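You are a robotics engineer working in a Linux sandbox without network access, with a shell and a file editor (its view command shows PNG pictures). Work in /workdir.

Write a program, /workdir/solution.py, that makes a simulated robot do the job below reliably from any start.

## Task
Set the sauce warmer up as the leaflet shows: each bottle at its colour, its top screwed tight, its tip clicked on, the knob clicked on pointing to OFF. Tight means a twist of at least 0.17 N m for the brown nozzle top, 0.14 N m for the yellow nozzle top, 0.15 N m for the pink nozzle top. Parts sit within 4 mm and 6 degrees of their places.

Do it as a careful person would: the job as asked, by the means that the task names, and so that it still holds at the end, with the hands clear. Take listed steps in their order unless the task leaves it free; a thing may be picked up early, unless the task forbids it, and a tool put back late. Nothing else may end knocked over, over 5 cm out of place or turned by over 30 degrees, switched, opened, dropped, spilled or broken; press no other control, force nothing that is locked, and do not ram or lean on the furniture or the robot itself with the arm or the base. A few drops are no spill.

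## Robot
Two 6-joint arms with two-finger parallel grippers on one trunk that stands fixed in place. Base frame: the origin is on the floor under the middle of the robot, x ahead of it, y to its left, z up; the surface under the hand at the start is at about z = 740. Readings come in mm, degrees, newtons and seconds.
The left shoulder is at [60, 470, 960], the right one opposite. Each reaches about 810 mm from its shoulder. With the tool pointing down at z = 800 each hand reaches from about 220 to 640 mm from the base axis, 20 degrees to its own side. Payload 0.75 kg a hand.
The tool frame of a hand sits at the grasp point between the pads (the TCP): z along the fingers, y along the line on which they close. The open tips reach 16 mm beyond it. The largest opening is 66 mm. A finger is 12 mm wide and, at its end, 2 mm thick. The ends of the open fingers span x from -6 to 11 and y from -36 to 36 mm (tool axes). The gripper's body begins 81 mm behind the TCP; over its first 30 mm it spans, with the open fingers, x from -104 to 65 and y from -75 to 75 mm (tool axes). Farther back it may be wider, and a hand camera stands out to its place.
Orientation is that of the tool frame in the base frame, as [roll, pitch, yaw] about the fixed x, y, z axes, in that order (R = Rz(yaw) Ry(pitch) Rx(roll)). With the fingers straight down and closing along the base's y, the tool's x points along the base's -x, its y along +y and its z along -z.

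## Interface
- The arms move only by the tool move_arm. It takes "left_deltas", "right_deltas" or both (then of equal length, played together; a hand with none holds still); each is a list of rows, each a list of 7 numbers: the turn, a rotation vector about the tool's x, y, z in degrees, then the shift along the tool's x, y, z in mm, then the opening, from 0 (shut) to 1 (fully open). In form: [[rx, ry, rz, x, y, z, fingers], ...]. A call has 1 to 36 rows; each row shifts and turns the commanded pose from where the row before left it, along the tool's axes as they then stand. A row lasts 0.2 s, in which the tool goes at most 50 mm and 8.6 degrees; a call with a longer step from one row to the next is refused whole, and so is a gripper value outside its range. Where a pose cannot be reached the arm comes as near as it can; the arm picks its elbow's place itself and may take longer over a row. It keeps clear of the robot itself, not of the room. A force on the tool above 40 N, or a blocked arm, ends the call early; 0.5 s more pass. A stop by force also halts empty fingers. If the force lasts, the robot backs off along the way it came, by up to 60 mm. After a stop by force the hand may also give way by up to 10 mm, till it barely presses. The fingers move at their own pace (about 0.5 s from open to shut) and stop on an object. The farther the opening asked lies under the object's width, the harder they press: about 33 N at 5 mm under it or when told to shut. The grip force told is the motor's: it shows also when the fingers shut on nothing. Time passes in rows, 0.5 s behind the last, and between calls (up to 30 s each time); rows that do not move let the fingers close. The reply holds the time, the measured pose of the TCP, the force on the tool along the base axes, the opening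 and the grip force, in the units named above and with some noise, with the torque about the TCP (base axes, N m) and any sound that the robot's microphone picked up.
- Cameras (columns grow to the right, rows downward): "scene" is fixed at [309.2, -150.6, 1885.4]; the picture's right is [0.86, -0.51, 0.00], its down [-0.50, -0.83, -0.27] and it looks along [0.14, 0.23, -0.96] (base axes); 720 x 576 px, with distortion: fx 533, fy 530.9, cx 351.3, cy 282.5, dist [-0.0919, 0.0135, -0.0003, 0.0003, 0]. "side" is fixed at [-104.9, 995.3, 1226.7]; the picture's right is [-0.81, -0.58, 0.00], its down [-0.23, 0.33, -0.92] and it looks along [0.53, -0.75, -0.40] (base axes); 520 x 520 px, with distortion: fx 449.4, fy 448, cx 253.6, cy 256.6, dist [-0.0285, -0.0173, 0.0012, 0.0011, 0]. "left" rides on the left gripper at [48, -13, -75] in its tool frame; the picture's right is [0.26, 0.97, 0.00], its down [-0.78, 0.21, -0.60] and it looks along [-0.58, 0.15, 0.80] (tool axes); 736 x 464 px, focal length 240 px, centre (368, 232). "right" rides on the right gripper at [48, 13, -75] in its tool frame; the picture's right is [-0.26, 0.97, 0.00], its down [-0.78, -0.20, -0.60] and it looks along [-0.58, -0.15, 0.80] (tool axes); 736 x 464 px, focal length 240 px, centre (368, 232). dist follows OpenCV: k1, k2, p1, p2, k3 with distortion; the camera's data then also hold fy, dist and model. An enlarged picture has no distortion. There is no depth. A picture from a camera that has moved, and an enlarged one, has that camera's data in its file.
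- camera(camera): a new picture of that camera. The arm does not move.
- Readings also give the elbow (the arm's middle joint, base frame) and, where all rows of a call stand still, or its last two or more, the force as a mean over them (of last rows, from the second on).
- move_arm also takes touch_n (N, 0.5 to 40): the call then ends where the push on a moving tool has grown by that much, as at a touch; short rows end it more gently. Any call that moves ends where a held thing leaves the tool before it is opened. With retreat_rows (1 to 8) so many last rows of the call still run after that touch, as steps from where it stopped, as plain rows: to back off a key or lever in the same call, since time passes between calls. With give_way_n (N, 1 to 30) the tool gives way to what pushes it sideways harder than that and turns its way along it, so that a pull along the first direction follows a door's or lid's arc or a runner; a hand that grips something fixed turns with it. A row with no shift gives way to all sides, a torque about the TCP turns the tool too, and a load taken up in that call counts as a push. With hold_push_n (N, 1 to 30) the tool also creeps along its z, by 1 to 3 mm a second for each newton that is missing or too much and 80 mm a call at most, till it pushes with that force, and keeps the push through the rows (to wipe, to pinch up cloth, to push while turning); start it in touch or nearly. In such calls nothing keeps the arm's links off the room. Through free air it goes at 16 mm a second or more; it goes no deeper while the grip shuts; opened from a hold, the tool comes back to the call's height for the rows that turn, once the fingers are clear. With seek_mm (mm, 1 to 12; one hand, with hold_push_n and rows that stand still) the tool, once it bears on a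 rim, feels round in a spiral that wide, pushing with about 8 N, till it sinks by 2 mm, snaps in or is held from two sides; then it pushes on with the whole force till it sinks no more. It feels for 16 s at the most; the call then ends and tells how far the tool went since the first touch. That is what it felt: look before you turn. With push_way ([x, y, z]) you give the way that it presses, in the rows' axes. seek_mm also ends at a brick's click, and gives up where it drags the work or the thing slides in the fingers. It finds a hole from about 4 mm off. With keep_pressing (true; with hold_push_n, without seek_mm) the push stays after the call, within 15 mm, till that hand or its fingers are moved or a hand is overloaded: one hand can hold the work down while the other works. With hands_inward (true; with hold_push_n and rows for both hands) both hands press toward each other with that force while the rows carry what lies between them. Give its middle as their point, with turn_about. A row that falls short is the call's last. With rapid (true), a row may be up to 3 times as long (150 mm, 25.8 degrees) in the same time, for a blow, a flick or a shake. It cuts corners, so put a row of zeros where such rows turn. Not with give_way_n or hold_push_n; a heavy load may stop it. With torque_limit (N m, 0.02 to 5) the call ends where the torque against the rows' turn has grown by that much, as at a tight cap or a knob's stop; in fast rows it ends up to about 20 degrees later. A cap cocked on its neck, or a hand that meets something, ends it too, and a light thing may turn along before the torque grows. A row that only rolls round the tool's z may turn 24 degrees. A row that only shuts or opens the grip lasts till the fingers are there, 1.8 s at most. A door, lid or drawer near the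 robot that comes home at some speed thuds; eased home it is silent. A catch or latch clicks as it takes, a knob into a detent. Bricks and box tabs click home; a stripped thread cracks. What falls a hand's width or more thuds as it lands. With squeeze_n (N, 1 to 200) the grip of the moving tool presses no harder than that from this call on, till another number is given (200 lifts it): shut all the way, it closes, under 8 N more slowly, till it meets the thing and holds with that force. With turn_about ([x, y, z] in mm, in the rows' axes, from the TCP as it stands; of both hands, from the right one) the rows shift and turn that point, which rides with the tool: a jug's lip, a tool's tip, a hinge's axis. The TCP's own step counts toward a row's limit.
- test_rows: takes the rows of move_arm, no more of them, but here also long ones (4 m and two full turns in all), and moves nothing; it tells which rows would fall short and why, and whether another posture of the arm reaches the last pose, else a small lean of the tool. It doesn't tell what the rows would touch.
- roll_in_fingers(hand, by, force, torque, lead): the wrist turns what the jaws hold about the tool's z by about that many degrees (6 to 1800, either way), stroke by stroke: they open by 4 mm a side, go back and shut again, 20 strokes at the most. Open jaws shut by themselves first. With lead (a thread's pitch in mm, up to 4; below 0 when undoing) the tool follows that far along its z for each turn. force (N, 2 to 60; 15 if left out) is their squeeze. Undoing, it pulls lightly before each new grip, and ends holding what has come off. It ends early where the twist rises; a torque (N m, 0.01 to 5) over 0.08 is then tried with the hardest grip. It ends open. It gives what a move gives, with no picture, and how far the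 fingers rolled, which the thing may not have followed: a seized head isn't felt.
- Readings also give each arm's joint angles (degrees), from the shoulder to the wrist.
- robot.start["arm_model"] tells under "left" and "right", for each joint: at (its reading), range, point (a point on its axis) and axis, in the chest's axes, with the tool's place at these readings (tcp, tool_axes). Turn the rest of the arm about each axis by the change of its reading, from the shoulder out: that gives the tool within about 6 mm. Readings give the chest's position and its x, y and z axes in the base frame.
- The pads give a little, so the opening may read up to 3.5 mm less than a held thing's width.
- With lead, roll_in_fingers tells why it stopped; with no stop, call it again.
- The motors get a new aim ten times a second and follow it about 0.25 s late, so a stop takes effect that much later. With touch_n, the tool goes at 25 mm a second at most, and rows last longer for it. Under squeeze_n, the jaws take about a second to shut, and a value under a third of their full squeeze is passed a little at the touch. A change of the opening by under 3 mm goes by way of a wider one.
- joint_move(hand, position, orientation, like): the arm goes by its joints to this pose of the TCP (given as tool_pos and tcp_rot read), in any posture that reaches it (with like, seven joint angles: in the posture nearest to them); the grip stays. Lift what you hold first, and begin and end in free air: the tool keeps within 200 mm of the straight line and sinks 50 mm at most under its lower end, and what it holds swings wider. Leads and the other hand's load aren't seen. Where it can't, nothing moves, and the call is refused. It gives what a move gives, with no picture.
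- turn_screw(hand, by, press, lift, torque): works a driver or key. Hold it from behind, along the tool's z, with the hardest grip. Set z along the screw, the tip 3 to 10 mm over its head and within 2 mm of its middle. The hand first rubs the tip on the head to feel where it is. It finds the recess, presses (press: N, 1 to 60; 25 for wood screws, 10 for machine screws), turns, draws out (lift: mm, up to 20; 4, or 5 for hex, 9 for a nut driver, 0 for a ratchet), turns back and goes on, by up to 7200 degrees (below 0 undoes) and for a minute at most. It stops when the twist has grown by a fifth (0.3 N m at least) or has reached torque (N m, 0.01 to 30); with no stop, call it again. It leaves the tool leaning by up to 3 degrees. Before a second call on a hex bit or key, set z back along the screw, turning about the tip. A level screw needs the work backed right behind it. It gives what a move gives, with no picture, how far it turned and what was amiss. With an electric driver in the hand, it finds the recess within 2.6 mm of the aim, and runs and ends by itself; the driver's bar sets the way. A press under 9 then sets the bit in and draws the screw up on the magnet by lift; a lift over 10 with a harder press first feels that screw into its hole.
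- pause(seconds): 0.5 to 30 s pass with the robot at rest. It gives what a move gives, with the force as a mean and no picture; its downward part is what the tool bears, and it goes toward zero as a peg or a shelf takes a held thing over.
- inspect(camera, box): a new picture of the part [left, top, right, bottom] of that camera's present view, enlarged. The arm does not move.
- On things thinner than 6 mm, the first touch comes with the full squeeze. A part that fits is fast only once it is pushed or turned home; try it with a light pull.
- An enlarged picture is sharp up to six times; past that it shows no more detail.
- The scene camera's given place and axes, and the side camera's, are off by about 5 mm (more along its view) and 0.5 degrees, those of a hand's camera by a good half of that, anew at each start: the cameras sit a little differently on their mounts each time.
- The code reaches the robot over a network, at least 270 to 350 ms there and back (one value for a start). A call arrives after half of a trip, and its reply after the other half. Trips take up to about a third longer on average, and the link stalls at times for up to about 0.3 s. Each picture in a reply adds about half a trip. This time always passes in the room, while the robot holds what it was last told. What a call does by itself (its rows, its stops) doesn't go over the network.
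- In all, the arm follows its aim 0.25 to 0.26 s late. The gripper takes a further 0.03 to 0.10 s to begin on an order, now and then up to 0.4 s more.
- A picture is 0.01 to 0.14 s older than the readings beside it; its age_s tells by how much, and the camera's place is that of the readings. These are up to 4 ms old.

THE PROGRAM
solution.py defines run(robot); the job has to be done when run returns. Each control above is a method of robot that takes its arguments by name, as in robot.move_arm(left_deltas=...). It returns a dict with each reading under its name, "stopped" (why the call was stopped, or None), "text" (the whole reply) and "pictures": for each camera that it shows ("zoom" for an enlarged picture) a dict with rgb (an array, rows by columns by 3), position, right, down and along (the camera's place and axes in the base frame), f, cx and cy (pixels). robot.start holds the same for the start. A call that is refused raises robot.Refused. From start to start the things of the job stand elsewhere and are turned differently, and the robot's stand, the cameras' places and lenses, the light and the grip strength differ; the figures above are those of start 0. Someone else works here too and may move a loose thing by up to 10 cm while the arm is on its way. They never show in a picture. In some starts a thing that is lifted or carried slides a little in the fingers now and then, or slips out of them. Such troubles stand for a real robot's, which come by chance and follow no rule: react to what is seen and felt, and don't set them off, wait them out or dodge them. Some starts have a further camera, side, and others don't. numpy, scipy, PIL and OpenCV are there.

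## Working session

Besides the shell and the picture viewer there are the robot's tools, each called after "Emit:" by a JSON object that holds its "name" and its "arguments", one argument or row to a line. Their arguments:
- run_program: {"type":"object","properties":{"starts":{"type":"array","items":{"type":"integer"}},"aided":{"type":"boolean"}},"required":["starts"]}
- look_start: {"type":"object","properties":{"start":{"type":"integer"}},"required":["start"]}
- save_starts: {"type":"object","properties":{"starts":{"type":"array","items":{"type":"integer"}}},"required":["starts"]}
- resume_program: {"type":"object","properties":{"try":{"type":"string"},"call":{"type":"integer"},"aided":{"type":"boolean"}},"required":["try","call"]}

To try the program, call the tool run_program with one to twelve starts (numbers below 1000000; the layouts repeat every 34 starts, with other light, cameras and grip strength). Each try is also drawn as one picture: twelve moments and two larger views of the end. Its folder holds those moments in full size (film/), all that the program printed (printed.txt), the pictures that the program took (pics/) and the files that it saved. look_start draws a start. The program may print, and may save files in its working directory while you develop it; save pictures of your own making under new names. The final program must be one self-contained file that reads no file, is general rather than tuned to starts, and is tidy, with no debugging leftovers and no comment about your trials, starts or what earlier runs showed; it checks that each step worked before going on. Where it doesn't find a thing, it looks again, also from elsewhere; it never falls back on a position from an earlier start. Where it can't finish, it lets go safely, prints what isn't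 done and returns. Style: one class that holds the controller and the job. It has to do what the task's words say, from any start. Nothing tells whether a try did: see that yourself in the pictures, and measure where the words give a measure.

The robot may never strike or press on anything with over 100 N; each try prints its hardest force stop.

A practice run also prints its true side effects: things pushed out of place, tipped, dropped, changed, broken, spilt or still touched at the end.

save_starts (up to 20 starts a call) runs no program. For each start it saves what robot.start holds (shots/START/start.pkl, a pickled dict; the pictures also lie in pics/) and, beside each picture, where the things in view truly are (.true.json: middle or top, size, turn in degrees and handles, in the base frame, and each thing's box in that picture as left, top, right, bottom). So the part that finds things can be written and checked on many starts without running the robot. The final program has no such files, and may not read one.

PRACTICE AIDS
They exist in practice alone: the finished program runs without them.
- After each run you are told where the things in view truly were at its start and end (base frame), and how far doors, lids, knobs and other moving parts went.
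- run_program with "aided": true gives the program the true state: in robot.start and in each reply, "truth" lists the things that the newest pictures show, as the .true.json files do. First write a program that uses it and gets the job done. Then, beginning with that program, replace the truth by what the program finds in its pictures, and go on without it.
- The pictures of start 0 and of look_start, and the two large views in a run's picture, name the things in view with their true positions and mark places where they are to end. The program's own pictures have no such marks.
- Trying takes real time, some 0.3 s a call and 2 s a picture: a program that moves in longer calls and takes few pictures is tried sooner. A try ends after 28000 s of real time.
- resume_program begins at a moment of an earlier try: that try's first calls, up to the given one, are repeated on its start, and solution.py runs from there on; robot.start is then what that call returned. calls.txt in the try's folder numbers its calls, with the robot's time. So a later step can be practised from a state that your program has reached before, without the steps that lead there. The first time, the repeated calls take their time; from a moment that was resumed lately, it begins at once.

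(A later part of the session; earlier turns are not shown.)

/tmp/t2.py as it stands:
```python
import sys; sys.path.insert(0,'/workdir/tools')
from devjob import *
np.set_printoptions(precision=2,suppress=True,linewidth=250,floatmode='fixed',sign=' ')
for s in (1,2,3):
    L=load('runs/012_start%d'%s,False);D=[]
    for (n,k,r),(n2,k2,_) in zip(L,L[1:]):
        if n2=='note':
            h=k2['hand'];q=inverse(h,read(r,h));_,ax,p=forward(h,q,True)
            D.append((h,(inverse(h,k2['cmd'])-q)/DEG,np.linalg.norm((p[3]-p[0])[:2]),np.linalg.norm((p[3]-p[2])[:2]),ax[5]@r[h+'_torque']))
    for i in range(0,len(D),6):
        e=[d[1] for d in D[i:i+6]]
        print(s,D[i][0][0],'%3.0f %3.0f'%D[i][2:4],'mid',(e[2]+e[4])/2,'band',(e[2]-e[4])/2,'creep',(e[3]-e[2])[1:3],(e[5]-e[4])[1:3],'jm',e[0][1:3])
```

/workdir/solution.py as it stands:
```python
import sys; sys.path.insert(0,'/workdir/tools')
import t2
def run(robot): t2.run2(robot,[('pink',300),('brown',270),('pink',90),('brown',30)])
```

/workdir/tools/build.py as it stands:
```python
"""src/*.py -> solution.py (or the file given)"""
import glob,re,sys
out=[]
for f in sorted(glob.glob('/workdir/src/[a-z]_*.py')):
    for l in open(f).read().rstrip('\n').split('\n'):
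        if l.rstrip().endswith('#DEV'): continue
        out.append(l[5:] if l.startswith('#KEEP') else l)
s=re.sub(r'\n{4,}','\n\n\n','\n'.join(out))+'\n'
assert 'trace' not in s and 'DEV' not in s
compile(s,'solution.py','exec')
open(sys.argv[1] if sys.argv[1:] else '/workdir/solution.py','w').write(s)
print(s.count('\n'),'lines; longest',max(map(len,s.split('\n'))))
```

Emit:
{"name": "run_program", "arguments": {
  "starts": [603,600,637,634],
  "aided": true
}}

```text
start 603: the program ran to its end; ended at 604 s after 270 calls; force stops 0; side effects: none; picture: runs/065_start603/film.png
truly, at the start (base frame, mm): warmer housing middle [514.0, 217.0, 788.0], turned -88.0 degrees; water pan middle [671.0, 511.0, 782.0], turned -169.0 degrees; bottle plate middle [442.0, 565.0, 757.0], turned -66.0 degrees; brown squeeze bottle middle [516.0, -225.0, 814.0], turned -177.0 degrees; yellow squeeze bottle middle [568.0, -21.0, 814.0], turned 134.0 degrees; pink squeeze bottle middle [555.0, -131.0, 814.0], turned -141.0 degrees; brown nozzle top middle [390.0, 87.0, 761.0], turned -28.0 degrees; brown tip cap middle [259.0, -38.0, 749.0], turned 29.0 degrees; yellow nozzle top middle [377.0, -42.0, 761.0], turned -45.0 degrees; yellow tip cap middle [557.0, -288.0, 749.0], turned 15.0 degrees; pink nozzle top middle [400.0, -289.0, 761.0], turned -142.0 degrees; pink tip cap middle [403.0, -200.0, 749.0], turned 66.0 degrees; thermostat knob middle [316.0, 28.0, 753.0], turned -113.0 degrees; leaflet middle [721.0, 174.0, 873.0], turned -89.0 degrees
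truly, at the end (base frame, mm): warmer housing middle [514.0, 217.0, 788.0], turned -88.0 degrees; water pan middle [518.0, 248.0, 802.0], turned 92.0 degrees; bottle plate middle [517.0, 248.0, 851.0], turned -88.0 degrees; brown squeeze bottle middle [516.0, -225.0, 814.0], turned -177.0 degrees; yellow squeeze bottle middle [568.0, -21.0, 814.0], turned 134.0 degrees; pink squeeze bottle middle [518.0, 177.0, 839.0], turned -119.0 degrees; brown nozzle top middle [390.0, 87.0, 761.0], turned -28.0 degrees; brown tip cap middle [259.0, -38.0, 749.0], turned 29.0 degrees; yellow nozzle top middle [377.0, -42.0, 761.0], turned -45.0 degrees; yellow tip cap middle [557.0, -288.0, 749.0], turned 15.0 degrees; pink nozzle top middle [519.0, 177.0, 927.0], turned -79.0 degrees; pink tip cap middle [519.0, 177.0, 948.0], turned 68.0 degrees; thermostat knob middle [316.0, 28.0, 753.0], turned -113.0 degrees; leaflet middle [721.0, 174.0, 873.0], turned -89.0 degrees
scenario 2 pink 90
ok pan
ok plate
ok pink bottle
ok pink top
the pink tip slipped out of the left hand
ok pink tip

start 600: the program ran to its end; ended at 514 s after 230 calls; force stops 0; side effects: none; picture: runs/065_start600/film.png
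truly, at the start (base frame, mm): warmer housing middle [517.0, 212.0, 788.0], turned -92.0 degrees; water pan middle [617.0, 582.0, 782.0], turned -100.0 degrees; bottle plate middle [432.0, 509.0, 757.0], turned -90.0 degrees; brown squeeze bottle middle [618.0, -241.0, 814.0], turned 77.0 degrees; yellow squeeze bottle middle [564.0, -21.0, 814.0], turned -31.0 degrees; pink squeeze bottle middle [580.0, -160.0, 814.0], turned 174.0 degrees; brown nozzle top middle [396.0, 35.0, 761.0], turned 42.0 degrees; brown tip cap middle [342.0, 70.0, 749.0], turned -107.0 degrees; yellow nozzle top middle [357.0, -163.0, 761.0], turned 140.0 degrees; yellow tip cap middle [349.0, -74.0, 749.0], turned 173.0 degrees; pink nozzle top middle [410.0, -269.0, 761.0], turned -144.0 degrees; pink tip cap middle [540.0, -244.0, 749.0], turned -129.0 degrees; thermostat knob middle [387.0, 232.0, 753.0], turned -171.0 degrees; leaflet middle [729.0, 104.0, 873.0], turned -89.0 degrees
truly, at the end (base frame, mm): warmer housing middle [517.0, 212.0, 788.0], turned -92.0 degrees; water pan middle [523.0, 244.0, 802.0], turned 89.0 degrees; bottle plate middle [523.0, 244.0, 851.0], turned -92.0 degrees; brown squeeze bottle middle [526.0, 315.0, 838.0], turned 59.0 degrees; yellow squeeze bottle middle [564.0, -21.0, 814.0], turned -31.0 degrees; pink squeeze bottle middle [580.0, -160.0, 814.0], turned 174.0 degrees; brown nozzle top middle [526.0, 315.0, 927.0], turned 26.0 degrees; brown tip cap middle [526.0, 315.0, 948.0], turned 60.0 degrees; yellow nozzle top middle [357.0, -163.0, 761.0], turned 140.0 degrees; yellow tip cap middle [349.0, -74.0, 749.0], turned 173.0 degrees; pink nozzle top middle [410.0, -269.0, 761.0], turned -144.0 degrees; pink tip cap middle [540.0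, -244.0, 749.0], turned -129.0 degrees; thermostat knob middle [387.0, 232.0, 753.0], turned -171.0 degrees; leaflet middle [729.0, 104.0, 873.0], turned -89.0 degrees
scenario 1 brown 270
ok pan
ok plate
ok brown bottle
ok brown top
the brown tip slipped out of the left hand
ok brown tip

start 637: the program ran to its end; ended at 710 s after 327 calls; force stops 0; side effects: none; picture: runs/065_start637/film.png
truly, at the start (base frame, mm): warmer housing middle [514.0, 217.0, 788.0], turned -88.0 degrees; water pan middle [671.0, 511.0, 782.0], turned -169.0 degrees; bottle plate middle [442.0, 565.0, 757.0], turned -66.0 degrees; brown squeeze bottle middle [516.0, -225.0, 814.0], turned -177.0 degrees; yellow squeeze bottle middle [568.0, -21.0, 814.0], turned 134.0 degrees; pink squeeze bottle middle [555.0, -131.0, 814.0], turned -141.0 degrees; brown nozzle top middle [390.0, 87.0, 761.0], turned -28.0 degrees; brown tip cap middle [259.0, -38.0, 749.0], turned 29.0 degrees; yellow nozzle top middle [377.0, -42.0, 761.0], turned -45.0 degrees; yellow tip cap middle [557.0, -288.0, 749.0], turned 15.0 degrees; pink nozzle top middle [400.0, -289.0, 761.0], turned -142.0 degrees; pink tip cap middle [403.0, -200.0, 749.0], turned 66.0 degrees; thermostat knob middle [316.0, 28.0, 753.0], turned -113.0 degrees
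truly, at the end (base frame, mm): warmer housing middle [514.0, 217.0, 788.0], turned -88.0 degrees; water pan middle [518.0, 249.0, 802.0], turned 92.0 degrees; bottle plate middle [518.0, 248.0, 851.0], turned -88.0 degrees; brown squeeze bottle middle [516.0, -225.0, 814.0], turned -177.0 degrees; yellow squeeze bottle middle [568.0, -21.0, 814.0], turned 134.0 degrees; pink squeeze bottle middle [522.0, 177.0, 838.0], turned -119.0 degrees; brown nozzle top middle [390.0, 87.0, 761.0], turned -28.0 degrees; brown tip cap middle [259.0, -38.0, 749.0], turned 29.0 degrees; yellow nozzle top middle [377.0, -42.0, 761.0], turned -45.0 degrees; yellow tip cap middle [557.0, -288.0, 749.0], turned 15.0 degrees; pink nozzle top middle [522.0, 177.0, 927.0], turned -82.0 degrees; pink tip cap middle [327.0, 123.0, 747.0], turned -168.0 degrees; thermostat knob middle [316.0, 28.0, 753.0], turned -113.0 degrees
scenario 0 pink 300
ok pan
ok plate
ok pink bottle
ok pink top
the pink tip slipped out of the left hand
 * rest, **options)
  File "/workdir/tools/t2.py", line 7, in send
    if time.time()-s.born>s.limit: raise KeyError('time')
                                   ^^^^^^^^^^^^^^^^^^^^^^
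KeyError: 'time'

start 634: the program ran to its end; ended at 529 s after 235 calls; force stops 0; side effects: none; picture: runs/065_start634/film.png
truly, at the start (base frame, mm): warmer housing middle [517.0, 212.0, 788.0], turned -92.0 degrees; water pan middle [617.0, 582.0, 782.0], turned -100.0 degrees; bottle plate middle [432.0, 509.0, 757.0], turned -90.0 degrees; brown squeeze bottle middle [618.0, -241.0, 814.0], turned 77.0 degrees; yellow squeeze bottle middle [564.0, -21.0, 814.0], turned -31.0 degrees; pink squeeze bottle middle [580.0, -160.0, 814.0], turned 174.0 degrees; brown nozzle top middle [396.0, 35.0, 761.0], turned 42.0 degrees; brown tip cap middle [342.0, 70.0, 749.0], turned -107.0 degrees; yellow nozzle top middle [357.0, -163.0, 761.0], turned 140.0 degrees; yellow tip cap middle [349.0, -74.0, 749.0], turned 173.0 degrees; pink nozzle top middle [410.0, -269.0, 761.0], turned -144.0 degrees; pink tip cap middle [540.0, -244.0, 749.0], turned -129.0 degrees; thermostat knob middle [387.0, 232.0, 753.0], turned -171.0 degrees; leaflet middle [729.0, 104.0, 873.0], turned -89.0 degrees
truly, at the end (base frame, mm): warmer housing middle [517.0, 212.0, 788.0], turned -92.0 degrees; water pan middle [523.0, 244.0, 802.0], turned 89.0 degrees; bottle plate middle [523.0, 245.0, 851.0], turned -91.0 degrees; brown squeeze bottle middle [523.0, 314.0, 839.0], turned 58.0 degrees; yellow squeeze bottle middle [564.0, -21.0, 814.0], turned -31.0 degrees; pink squeeze bottle middle [580.0, -160.0, 814.0], turned 174.0 degrees; brown nozzle top middle [523.0, 314.0, 927.0], turned 25.0 degrees; brown tip cap middle [523.0, 314.0, 948.0], turned 28.0 degrees; yellow nozzle top middle [357.0, -163.0, 761.0], turned 140.0 degrees;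 yellow tip cap middle [349.0, -74.0, 749.0], turned 173.0 degrees; pink nozzle top middle [410.0, -269.0, 761.0], turned -144.0 degrees; pink tip cap middle [540.0, -244.0, 749.0], turned -129.0 degrees; thermostat knob middle [387.0, 232.0, 753.0], turned -171.0 degrees; leaflet middle [729.0, 104.0, 873.0], turned -89.0 degrees
scenario 3 brown 30
ok pan
ok plate
ok brown bottle
ok brown top
the brown tip slipped out of the left hand
ok brown tip
```

```bash
cd /workdir; for s in 603 600 634 637; do echo == $s; grep "examined\|TRUE\|DROPPED\|plan \|aside\|sunk\|click\|NOTE\|shut\|search\|FAILED\|measure .* tip" runs/065_start$s/trace.txt | awk '/DROPPED/{f=1} f' | uniq -f2 | sed 's/\[0\.[0-9 .]\{60,\}\]//' | cut -c1-170 | head -$([ $s = 637 ] && echo 70 || echo 22); done
```

```text
== 603
 224  494.0 DROPPED pink tip
 225  494.0       TRUE pink tip [328.0, 145.0, 747.0] y-32.0 t90
 237  518.0 search pink tip 0.63 <330.8 146.4 740.0 y0.0 t0.0>
 237  518.0 search fallen pink tip 0.68 <336.9 154.3 744.7 y-32.8 t89.8>
 243  548.0 examined pink tip <336.9 154.3 744.7 y-32.8 t89.8>  [0.64 0.71 0.79] <337.4 155.4 743.6 y-28.7 t89.5> [-0.52 -0.85 -0.01]
 243  548.0 measure pink tip 0.81 1.00 <337.7 155.5 743.2 y-28.3 t89.5> [0.25 0.13 -0.37] 
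 244  548.0       TRUE pink tip [328.0, 145.0, 747.0] y-32.0 t90
 244  548.0 plan pink tip 29.42 left True <-12.6 3.4 12.6 y-15.0 t90.0> <521.0 178.4 937.4 y62.5 t0.0>
 246  559.6 measure pink tip 0.68 1.00 <336.7 155.1 744.8 y-28.5 t89.5> [-0.71 -0.28 1.22] 
 252  570.6 shut 12.00 32.90 [-0.77 0.49 0.52]
 260  588.5 sunk 7.8 off [-0.3  0.7] <511.9 169.8 951.2 y133.4 t89.9> F [-8.4 11.2 4.5] Mz -0.033 op 12.00 33.00
 261  591.1    NOTE heard: snap
 261  591.1 click 3 [-0.6  0.9 -0.3] <511.7 170.1 949.7 y148.3 t89.7> F [0.8 0.4 10.7] Mz -0.091 op 12.00 33.50
 266  598.0 measure pink tip 0.68 0.91 <521.0 180.3 937.6 y62.7 t1.6> [0.67 0.19 0.30] 
 269  603.1 measure pink tip 0.85 0.60 <520.9 179.4 937.5 y-87.5 t0.2> [-0.04 0.23 -0.11] 
 270  603.1       TRUE pink tip [519.0, 177.0, 948.0] y68.0 t0 pink top [519.0, 177.0, 927.0] y-79.0 t0
== 600
 180  394.6 DROPPED brown tip
 181  394.6       TRUE brown tip [387.0, 44.0, 747.0] y150.0 t90
 194  422.9 search brown tip 0.47 <385.2 40.6 740.0 y0.0 t0.0>
 194  422.9 search fallen brown tip 0.59 <388.8 45.9 744.2 y-18.9 t88.8>
 201  457.5 examined brown tip <388.8 45.9 744.2 y-18.9 t88.8>  [0.64 0.74 0.62] <391.4 46.5 743.7 y-121.4 t85.9> [-0.54 -0.84 0.07]
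 201  457.5 measure brown tip 0.58 1.00 <391.6 48.1 744.2 y-121.5 t85.8> [0.2 1.6 0.5] 
 202  457.5       TRUE brown tip [387.0, 44.0, 747.0] y150.0 t90
 202  457.5 plan brown tip 25.58 left True <-11.5 0.0 17.8 y180.0 t70.0> <527.5 309.3 938.1 y73.1 t0.0>
 204  470.6 measure brown tip 0.75 1.00 <390.7 47.4 744.9 y-121.4 t85.9> [-0.74 0.97 1.18] 
 207  476.4 shut 12.40 21.00 [-0.11 -0.19 0.10]
 220  500.3 sunk 6.8 off [ 0.3 -0.1] <525.7 298.6 957.8 y-110.4 t70.7> F [-13.0 12.0 3.6] Mz 0.007 op 12.40 21.20
 221  502.5    NOTE heard: snap
 221  502.5 click 3 [-0.3  0.   0.5] <525.2 298.7 955.9 y-111.4 t71.0> F [-5.0 4.3 11.1] Mz -0.006 op 12.40 20.80
 226  508.5 measure brown tip 0.75 1.00 <527.7 309.1 938.4 y73.1 t2.5> [0.04 0.14 0.13] 
 229  512.5 measure brown tip 0.86 0.88 <528.2 310.3 938.0 y-91.9 t0.0> [0.27 1.37 0.20] 
 230  512.5       TRUE brown tip [526.0, 315.0, 948.0] y60.0 t0 brown top [526.0, 315.0, 927.0] y26.0 t0
== 634
 185  409.5 DROPPED brown tip
 186  409.5       TRUE brown tip [269.0, 6.0, 747.0] y114.0 t90
 199  438.6 search brown tip 0.46 <266.9 -1.4 740.0 y0.0 t0.0>
 199  438.6 search fallen brown tip 0.59 <263.8 9.1 746.0 y84.4 t80.6>
 206  473.9 examined brown tip <263.8 9.1 746.0 y84.4 t80.6>  [0.75 0.63 0.65] <258.2 -1.3 744.4 y-153.4 t89.7> [0.92 0.40 -0.01]
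 206  473.9 measure brown tip 0.66 1.00 <260.0 -0.4 745.1 y-154.7 t89.4> [1.8 0.9 0.7] 
 207  473.9       TRUE brown tip [269.0, 6.0, 747.0] y114.0 t90
 207  473.9 plan brown tip 23.06 left True <-8.3 0.0 21.6 y180.0 t48.0> <526.9 310.1 938.0 y-32.0 t0.0>
 209  484.9 measure brown tip 0.74 1.00 <259.4 -0.2 745.9 y-152.0 t89.8> [1.21 1.16 1.49] 
 214  494.4 shut 12.50 32.70 [0.51 -0.49 0.14]
 224  512.6 sunk 5.6 off [-0.4  0.2] <519.9 314.2 963.8 y148.8 t47.1> F [0.9 0.7 3.4] Mz -0.074 op 12.20 33.00
 225  515.0 click 3 [-0.9  0.8  1.4] <519.5 314.7 961.6 y148.5 t46.7> F [-0.6 -0.2 8.5] Mz 0.003 op 12.20 33.20
 226  516.7    NOTE heard: snap
 226  516.7 click 8 [-1.9 -0.5  0.4] <518.6 313.4 960.6 y147.9 t46.6> F [0.9 -0.4 14.1] Mz 0.054 op 12.20 33.10
 231  523.0 measure brown tip 0.83 1.00 <524.7 309.0 937.6 y-32.4 t1.2> [0.24 -0.64 -0.41] 
 234  527.8 measure brown tip 0.80 1.00 <524.5 309.0 937.3 y-92.0 t0.4> [-1.8 -1.2 -0.3] 
 235  527.8       TRUE brown tip [523.0, 314.0, 948.0] y28.0 t0 brown top [523.0, 314.0, 927.0] y25.0 t0
== 637
 291  593.5 DROPPED pink tip
 292  593.5       TRUE pink tip [327.0, 123.0, 747.0] y-168.0 t90
 304  617.3 search pink tip 0.59 <330.1 120.5 740.0 y0.0 t0.0>
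 304  617.3 search fallen pink tip 0.68 <332.3 112.8 745.4 y-59.5 t85.2>
 310  646.1 examined pink tip <332.3 112.8 745.4 y-59.5 t85.2>  [0.80 0.80 0.81] <332.6 113.9 745.2 y-56.2 t86.0> [-0.26 0.96 0.07]
 310  646.1 measure pink tip 0.82 1.00 <332.7 113.9 745.1 y-56.5 t85.9> [0.06 0.02 -0.09] 
 311  646.1       TRUE pink tip [327.0, 123.0, 747.0] y-168.0 t90
 311  646.1 plan pink tip 9.72 left True <6.4 -0.0 23.5 y-0.0 t38.0> <524.9 178.0 937.7 y152.3 t0.0>
 313  658.2 measure pink tip 0.56 1.00 <333.4 114.6 743.0 y-56.0 t86.0> [0.8 0.7 -2.2] 
 320  674.9       TRUE pink tip [327.0, 123.0, 747.0] y-168.0 t90
 320  674.9 search pink tip 0.58 <329.5 122.3 740.0 y0.0 t0.0>
 320  674.9 search fallen pink tip 0.70 <332.7 112.9 745.2 y-110.7 t86.3>
 326  704.0 examined pink tip <332.7 112.9 745.2 y-110.7 t86.3>  [0.81 0.82 0.76] <333.8 112.8 743.9 y-163.8 t89.8> [-0.21 0.98 -0.00]
 326  704.0 measure pink tip 0.74 1.00 <332.7 113.6 745.2 y-172.2 t89.8> [-1.09 0.73 1.28] 
 327  704.0       TRUE pink tip [327.0, 123.0, 747.0] y-168.0 t90
 327  704.0 plan pink tip 26.86 left True <-11.5 0.0 17.8 y180.0 t70.0> <524.9 178.0 937.7 y47.3 t0.0>
```

```bash
cd /workdir; grep "SAVED\|sunk\|FAILED\|NOTE\|tipped\|plan \|examined" runs/065_start637/trace.txt | cut -c1-150 | head -50; python3 tools/build.py; cp solution.py /tmp/solution_066.py; rm -rf /tmp/src_066; cp -r src /tmp/src_066; grep -n "DEV\|quiet\|trace" solution.py; python3 -m pyflakes solution.py 2>&1 | head
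```

```text
  41   86.7 SAVED survey
  43  119.2 plan pan 5.99 left True <-1.7 45.8 84.4 y180.0 t16.0> <520.6 250.1 760.1 y-87.8 t0.0>
  65  166.6 tipped True 18.14
  75  184.2 plan plate 0.67 left True <35.5 -2.0 20.7 y90.0 t0.0> <522.1 249.0 835.6 y92.5 t0.0>
  95  219.7 sunk 3.6 off [-1.6  0.6] <521.3 284.8 860.4 y-177.2 t1.4> F [-6.6 2.4 2.4] Mz 0.022 op 15.80 33.10
  97  224.3 sunk 8.0 off [-0.6  0.9] <522.1 285.2 857.1 y-177.1 t1.5> F [-1.8 1.8 6.6] Mz -0.004 op 15.80 32.80
 107  240.6 plan pink bottle 4.88 right False <-2.2 -1.3 115.6 y-150.0 t20.0> <281.6 120.0 740.0 y45.0 t0.0>
 125  278.9 plan pink bottle 1.82 left True <-0.0 -0.6 114.5 y90.0 t6.0> <524.9 177.9 764.5 y17.5 t0.0>
 142  314.3 sunk 3.1 off [-2.3  1.6] <525.7 175.8 957.1 y107.9 t5.6> F [2.4 -1.7 8.0] Mz -0.011 op 50.00 33.40
 144  319.6 sunk 3.2 off [-3.   2.5] <525.7 177.0 956.6 y107.9 t5.3> F [-12.2 6.7 4.8] Mz -0.010 op 49.70 31.90
 146  324.9 sunk 12.6 off [-2.4  0. ] <525.3 177.2 947.6 y107.9 t4.7> F [-16.5 10.4 -2.2] Mz -0.010 op 49.70 31.10
 157  344.0 plan pink top 3.03 right False <1.9 -0.5 21.7 y165.0 t0.0> <315.6 -40.0 740.0 y45.0 t0.0>
 175  380.2 plan pink top 1.41 left True <-0.0 -1.1 22.3 y90.0 t4.0> <524.3 176.6 905.5 y62.7 t0.0>
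 195  422.4 sunk 1.1 off [ 0.  -0.3] <525.9 174.6 933.7 y152.7 t3.3> F [-11.7 7.4 3.1] Mz -0.032 op 38.50 33.20
 197  427.6 sunk 0.8 off [ 3.  -2.3] <528.7 172.6 934.1 y152.7 t3.9> F [-4.2 3.1 7.5] Mz -0.019 op 38.50 33.30
 199  432.8 sunk 1.3 off [ 3.5 -3.1] <529.3 171.8 933.6 y152.6 t4.2> F [-10.1 6.6 5.1] Mz 0.035 op 38.50 33.20
 201  438.1 sunk 0.7 off [ 5.1 -6.7] <530.6 168.7 934.0 y152.4 t5.0> F [0.7 -0.2 8.9] Mz 0.056 op 38.50 33.20
 203  443.3 sunk -0.1 off [ 7.1 -8.1] <532.4 167.4 934.5 y152.9 t5.8> F [3.9 -2.7 4.0] Mz 0.005 op 38.50 33.00
 262  530.4 plan pink tip 3.76 right False <1.7 1.0 21.7 y-150.0 t0.0> <302.5 -20.0 740.0 y30.0 t0.0>
 280  566.3 plan pink tip 2.55 left True <-0.7 -0.4 22.4 y30.0 t5.0> <524.9 178.0 937.7 y107.3 t0.0>
 310  646.1 examined pink tip <332.3 112.8 745.4 y-59.5 t85.2> [0.81 0.27 0.23 0.23 0.27 0.79 0.55 0.24 0.24 0.24 0.25 0.49 0.42 0.26 0.21] [0.80 0.80
 311  646.1 plan pink tip 9.72 left True <6.4 -0.0 23.5 y-0.0 t38.0> <524.9 178.0 937.7 y152.3 t0.0>
 326  704.0 examined pink tip <332.7 112.9 745.2 y-110.7 t86.3> [0.80 0.25 0.23 0.24 0.27 0.79 0.58 0.25 0.25 0.25 0.24 0.50 0.43 0.26 0.22] [0.81 0.8
 327  704.0 plan pink tip 26.86 left True <-11.5 0.0 17.8 y180.0 t70.0> <524.9 178.0 937.7 y47.3 t0.0>
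2328 lines; longest 117
python3.13: No module named pyflakes
```

Emit:
{"name": "run_program", "arguments": {
  "starts": [700,703,706,709,712,715]
}}

```text
start 700: the program ran to its end; ended at 1536 s after 723 calls; force stops 0; side effects: none; picture: runs/066_start700/film.png
truly, at the start (base frame, mm): warmer housing middle [554.0, 238.0, 788.0], turned -95.0 degrees; water pan middle [608.0, 637.0, 782.0], turned -69.0 degrees; bottle plate middle [421.0, 555.0, 757.0], turned -102.0 degrees; brown squeeze bottle middle [483.0, -284.0, 814.0], turned -24.0 degrees; yellow squeeze bottle middle [575.0, -18.0, 814.0], turned -88.0 degrees; pink squeeze bottle middle [643.0, -106.0, 814.0], turned 50.0 degrees; brown nozzle top middle [413.0, 116.0, 761.0], turned -130.0 degrees; brown tip cap middle [480.0, -106.0, 749.0], turned 27.0 degrees; yellow nozzle top middle [412.0, -86.0, 761.0], turned 38.0 degrees; yellow tip cap middle [552.0, -112.0, 749.0], turned 4.0 degrees; pink nozzle top middle [535.0, -194.0, 761.0], turned -134.0 degrees; pink tip cap middle [338.0, -109.0, 749.0], turned -91.0 degrees; thermostat knob middle [342.0, 117.0, 753.0], turned 50.0 degrees
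truly, at the end (base frame, mm): warmer housing middle [554.0, 238.0, 788.0], turned -95.0 degrees; water pan middle [562.0, 270.0, 802.0], turned -95.0 degrees; bottle plate middle [562.0, 271.0, 851.0], turned -95.0 degrees; brown squeeze bottle middle [568.0, 341.0, 838.0], turned -171.0 degrees; yellow squeeze bottle middle [561.0, 271.0, 838.0], turned -151.0 degrees; pink squeeze bottle middle [557.0, 201.0, 838.0], turned -139.0 degrees; brown nozzle top middle [568.0, 341.0, 921.0], turned 36.0 degrees; brown tip cap middle [568.0, 341.0, 942.0], turned 111.0 degrees; yellow nozzle top middle [561.0, 271.0, 921.0], turned -99.0 degrees; yellow tip cap middle [561.0, 271.0, 942.0], turned 90.0 degrees; pink nozzle top middle [557.0, 201.0, 921.0], turned 23.0 degrees; pink tip cap middle [557.0, 201.0, 942.0], turned -65.0 degrees; thermostat knob middle [549.0, 119.0, 840.0], turned -95.0 degrees

start 703: the program ran to its end; ended at 1628 s after 815 calls; force stops 0; side effects: none; picture: runs/066_start703/film.png
truly, at the start (base frame, mm): warmer housing middle [471.0, 103.0, 788.0], turned -92.0 degrees; water pan middle [685.0, 528.0, 782.0], turned 95.0 degrees; bottle plate middle [435.0, 424.0, 757.0], turned -110.0 degrees; brown squeeze bottle middle [543.0, -253.0, 814.0], turned -109.0 degrees; yellow squeeze bottle middle [541.0, -144.0, 814.0], turned -43.0 degrees; pink squeeze bottle middle [687.0, -207.0, 814.0], turned -126.0 degrees; brown nozzle top middle [376.0, -119.0, 761.0], turned 97.0 degrees; brown tip cap middle [570.0, -40.0, 749.0], turned 22.0 degrees; yellow nozzle top middle [347.0, -57.0, 761.0], turned -86.0 degrees; yellow tip cap middle [681.0, -294.0, 749.0], turned 152.0 degrees; pink nozzle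 top middle [356.0, -233.0, 761.0], turned 126.0 degrees; pink tip cap middle [363.0, 116.0, 749.0], turned -62.0 degrees; thermostat knob middle [279.0, 0.0, 753.0], turned 114.0 degrees; leaflet middle [709.0, 140.0, 873.0], turned -88.0 degrees
truly, at the end (base frame, mm): warmer housing middle [466.0, 106.0, 788.0], turned -90.0 degrees; water pan middle [471.0, 138.0, 802.0], turned -90.0 degrees; bottle plate middle [470.0, 138.0, 851.0], turned -90.0 degrees; brown squeeze bottle middle [470.0, 208.0, 838.0], turned 119.0 degrees; yellow squeeze bottle middle [470.0, 137.0, 838.0], turned -171.0 degrees; pink squeeze bottle middle [471.0, 67.0, 838.0], turned 24.0 degrees; brown nozzle top middle [470.0, 208.0, 921.0], turned -95.0 degrees; brown tip cap middle [470.0, 208.0, 942.0], turned 52.0 degrees; yellow nozzle top middle [470.0, 137.0, 921.0], turned 69.0 degrees; yellow tip cap middle [470.0, 137.0, 942.0], turned -148.0 degrees; pink nozzle top middle [471.0, 67.0, 921.0], turned -148.0 degrees; pink tip cap middle [471.0, 67.0, 942.0], turned -93.0 degrees; thermostat knob middle [471.0, -13.0, 840.0], turned -90.0 degrees

start 706: the program ran to its end; ended at 1709 s after 801 calls; force stops 0; side effects: none; picture: runs/066_start706/film.png
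truly, at the start (base frame, mm): warmer housing middle [471.0, 202.0, 788.0], turned -102.0 degrees; water pan middle [664.0, 548.0, 782.0], turned 24.0 degrees; bottle plate middle [425.0, 554.0, 757.0], turned -114.0 degrees; brown squeeze bottle middle [675.0, -171.0, 814.0], turned -104.0 degrees; yellow squeeze bottle middle [572.0, -23.0, 814.0], turned 87.0 degrees; pink squeeze bottle middle [579.0, -156.0, 814.0], turned 144.0 degrees; brown nozzle top middle [496.0, -55.0, 761.0], turned -9.0 degrees; brown tip cap middle [429.0, -106.0, 749.0], turned 13.0 degrees; yellow nozzle top middle [309.0, -71.0, 761.0], turned -8.0 degrees; yellow tip cap middle [415.0, -291.0, 749.0], turned -80.0 degrees; pink nozzle top middle [398.0, -226.0, 761.0], turned -103.0 degrees; pink tip cap middle [373.0, -126.0, 749.0], turned -28.0 degrees; thermostat knob middle [301.0, 31.0, 753.0], turned 48.0 degrees; leaflet middle [710.0, 232.0, 873.0], turned -89.0 degrees
truly, at the end (base frame, mm): warmer housing middle [471.0, 202.0, 788.0], turned -102.0 degrees; water pan middle [482.0, 232.0, 802.0], turned -103.0 degrees; bottle plate middle [482.0, 232.0, 851.0], turned -102.0 degrees; brown squeeze bottle middle [496.0, 301.0, 839.0], turned 93.0 degrees; yellow squeeze bottle middle [483.0, 231.0, 838.0], turned -32.0 degrees; pink squeeze bottle middle [468.0, 163.0, 838.0], turned -11.0 degrees; brown nozzle top middle [496.0, 301.0, 921.0], turned -157.0 degrees; brown tip cap middle [496.0, 301.0, 942.0], turned 45.0 degrees; yellow nozzle top middle [483.0, 231.0, 921.0], turned 143.0 degrees; yellow tip cap middle [483.0, 231.0, 942.0], turned 12.0 degrees; pink nozzle top middle [468.0, 163.0, 921.0], turned 7.0 degrees; pink tip cap middle [468.0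, 163.0, 942.0], turned -11.0 degrees; thermostat knob middle [450.0, 85.0, 840.0], turned -102.0 degrees
Trouble: the pan doesn't go in.
Trouble: the pan slipped out of the left hand.

start 709: the program ran to its end; ended at 1749 s after 802 calls; force stops 0; side effects: none; picture: runs/066_start709/film.png
truly, at the start (base frame, mm): warmer housing middle [444.0, 200.0, 788.0], turned -95.0 degrees; water pan middle [612.0, 573.0, 782.0], turned 158.0 degrees; bottle plate middle [395.0, 534.0, 757.0], turned -93.0 degrees; brown squeeze bottle middle [706.0, -240.0, 814.0], turned -59.0 degrees; yellow squeeze bottle middle [492.0, -27.0, 814.0], turned -101.0 degrees; pink squeeze bottle middle [602.0, -174.0, 814.0], turned 153.0 degrees; brown nozzle top middle [376.0, -45.0, 761.0], turned 155.0 degrees; brown tip cap middle [438.0, -149.0, 749.0], turned -79.0 degrees; yellow nozzle top middle [376.0, -116.0, 761.0], turned -78.0 degrees; yellow tip cap middle [285.0, -219.0, 749.0], turned 122.0 degrees; pink nozzle top middle [523.0, -206.0, 761.0], turned 158.0 degrees; pink tip cap middle [298.0, 142.0, 749.0], turned 66.0 degrees; thermostat knob middle [324.0, 60.0, 753.0], turned -16.0 degrees; leaflet middle [706.0, 124.0, 873.0], turned -91.0 degrees
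truly, at the end (base frame, mm): warmer housing middle [444.0, 200.0, 788.0], turned -95.0 degrees; water pan middle [450.0, 230.0, 802.0], turned 85.0 degrees; bottle plate middle [450.0, 231.0, 851.0], turned -95.0 degrees; brown squeeze bottle middle [456.0, 301.0, 838.0], turned 66.0 degrees; yellow squeeze bottle middle [450.0, 230.0, 838.0], turned 164.0 degrees; pink squeeze bottle middle [444.0, 162.0, 838.0], turned 1.0 degrees; brown nozzle top middle [456.0, 301.0, 921.0], turned -80.0 degrees; brown tip cap middle [456.0, 301.0, 942.0], turned -68.0 degrees; yellow nozzle top middle [450.0, 230.0, 921.0], turned 66.0 degrees; yellow tip cap middle [450.0, 230.0, 942.0], turned 103.0 degrees; pink nozzle top middle [444.0, 162.0, 921.0], turned -41.0 degrees; pink tip cap middle [444.0, 162.0, 942.0], turned 77.0 degrees; thermostat knob middle [438.0, 81.0, 840.0], turned -95.0 degrees
Trouble: the yellow top isn't where it was.

start 712: the program ran to its end; ended at 1562 s after 737 calls; force stops 0; side effects: none; picture: runs/066_start712/film.png
truly, at the start (base frame, mm): warmer housing middle [530.0, 244.0, 788.0], turned -92.0 degrees; water pan middle [636.0, 623.0, 782.0], turned -125.0 degrees; bottle plate middle [448.0, 581.0, 757.0], turned -98.0 degrees; brown squeeze bottle middle [555.0, -202.0, 814.0], turned -12.0 degrees; yellow squeeze bottle middle [614.0, 5.0, 814.0], turned -76.0 degrees; pink squeeze bottle middle [707.0, -98.0, 814.0], turned -27.0 degrees; brown nozzle top middle [470.0, 6.0, 761.0], turned 33.0 degrees; brown tip cap middle [295.0, 38.0, 749.0], turned -74.0 degrees; yellow nozzle top middle [527.0, -67.0, 761.0], turned 166.0 degrees; yellow tip cap middle [634.0, -241.0, 749.0], turned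 -19.0 degrees; pink nozzle top middle [372.0, -145.0, 761.0], turned 53.0 degrees; pink tip cap middle [325.0, -1.0, 749.0], turned 89.0 degrees; thermostat knob middle [378.0, 211.0, 753.0], turned -65.0 degrees
truly, at the end (base frame, mm): warmer housing middle [530.0, 244.0, 788.0], turned -93.0 degrees; water pan middle [536.0, 274.0, 802.0], turned 87.0 degrees; bottle plate middle [535.0, 276.0, 851.0], turned -93.0 degrees; brown squeeze bottle middle [538.0, 345.0, 838.0], turned 100.0 degrees; yellow squeeze bottle middle [534.0, 275.0, 838.0], turned -137.0 degrees; pink squeeze bottle middle [531.0, 206.0, 838.0], turned 130.0 degrees; brown nozzle top middle [538.0, 345.0, 921.0], turned 154.0 degrees; brown tip cap middle [538.0, 345.0, 942.0], turned -30.0 degrees; yellow nozzle top middle [534.0, 275.0, 921.0], turned -56.0 degrees; yellow tip cap middle [534.0, 275.0, 942.0], turned 67.0 degrees; pink nozzle top middle [531.0, 206.0, 921.0], turned -92.0 degrees; pink tip cap middle [531.0, 206.0, 942.0], turned 102.0 degrees; thermostat knob middle [529.0, 125.0, 840.0], turned -93.0 degrees

start 715: the program ran to its end; ended at 1543 s after 728 calls; force stops 0; side effects: none; picture: runs/066_start715/film.png
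truly, at the start (base frame, mm): warmer housing middle [455.0, 212.0, 788.0], turned -86.0 degrees; water pan middle [540.0, 530.0, 782.0], turned -102.0 degrees; bottle plate middle [294.0, 458.0, 757.0], turned -95.0 degrees; brown squeeze bottle middle [558.0, -172.0, 814.0], turned 110.0 degrees; yellow squeeze bottle middle [495.0, -72.0, 814.0], turned -124.0 degrees; pink squeeze bottle middle [578.0, -79.0, 814.0], turned 104.0 degrees; brown nozzle top middle [408.0, -35.0, 761.0], turned -121.0 degrees; brown tip cap middle [529.0, 18.0, 749.0], turned 100.0 degrees; yellow nozzle top middle [380.0, -115.0, 761.0], turned -171.0 degrees; yellow tip cap middle [268.0, -95.0, 749.0], turned 46.0 degrees; pink nozzle top middle [399.0, -197.0, 761.0], turned 162.0 degrees; pink tip cap middle [278.0, 112.0, 749.0], turned 165.0 degrees; thermostat knob middle [343.0, 110.0, 753.0], turned -83.0 degrees; leaflet middle [724.0, 190.0, 873.0], turned -90.0 degrees
truly, at the end (base frame, mm): warmer housing middle [455.0, 212.0, 788.0], turned -86.0 degrees; water pan middle [459.0, 243.0, 802.0], turned 94.0 degrees; bottle plate middle [459.0, 245.0, 851.0], turned -86.0 degrees; brown squeeze bottle middle [454.0, 314.0, 838.0], turned -130.0 degrees; yellow squeeze bottle middle [458.0, 243.0, 839.0], turned 132.0 degrees; pink squeeze bottle middle [465.0, 174.0, 838.0], turned -35.0 degrees; brown nozzle top middle [454.0, 314.0, 921.0], turned -3.0 degrees; brown tip cap middle [454.0, 314.0, 942.0], turned 119.0 degrees; yellow nozzle top middle [458.0, 243.0, 921.0], turned 41.0 degrees; yellow tip cap middle [458.0, 243.0, 942.0], turned 95.0 degrees; pink nozzle top middle [465.0, 174.0, 921.0], turned -56.0 degrees; pink tip cap middle [465.0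, 174.0, 942.0], turned 141.0 degrees; thermostat knob middle [469.0, 94.0, 840.0], turned -85.0 degrees
```

```bash
cd /workdir; cat > tools/endchk.py <<'EOF'
import sys,numpy as np
for l in sys.stdin:
    v=list(map(float,l.split()))
    if not v: continue
    s,x,y,a=v[:4];a=np.radians(a);R=np.array([[np.cos(a),-np.sin(a)],[np.sin(a),np.cos(a)]])
    P=(np.reshape(v[4:],(-1,2))-(x,y))@R-[(-32.3,4.9),(-32.3,4.9),(-103.3,4.9),(-32.3,4.9),(38.7,4.9),(119.1,5.0)]
    print(int(s),'pan plate brown yellow pink knob',np.linalg.norm(P,axis=1).round(1))
EOF
python3 tools/endchk.py <<'EOF'
700 554 238 -95 562 270 562 271 568 341 561 271 557 201 549 119
703 466 106 -90 471 138 470 138 470 208 470 137 471 67 471 -13
706 471 202 -102 482 232 482 232 496 301 483 231 468 163 450 85
709 444 200 -95 450 230 450 231 456 301 450 230 444 162 438 81
712 530 244 -92.5 536 274 535 276 538 345 534 275 531 206 529 125
715 455 212 -86 459 243 459 245 454 314 458 243 465 174 469 94
EOF
```

```text
700 pan plate brown yellow pink knob [0.4 1.3 0.5 1.4 2.5 0.4]
703 pan plate brown yellow pink knob [0.3 0.9 1.6 1.6 0.3 0.1]
706 pan plate brown yellow pink knob [0.8 0.8 1.6 1.7 0.3 1.2]
709 pan plate brown yellow pink knob [2.4 1.9 2.4 2.4 1.8 0.6]
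712 pan plate brown yellow pink knob [2.1 1.3 2.4 2.5 2.4 0.8]
715 pan plate brown yellow pink knob [2.1 1.4 1.9 1.6 2.4 0.8]
```

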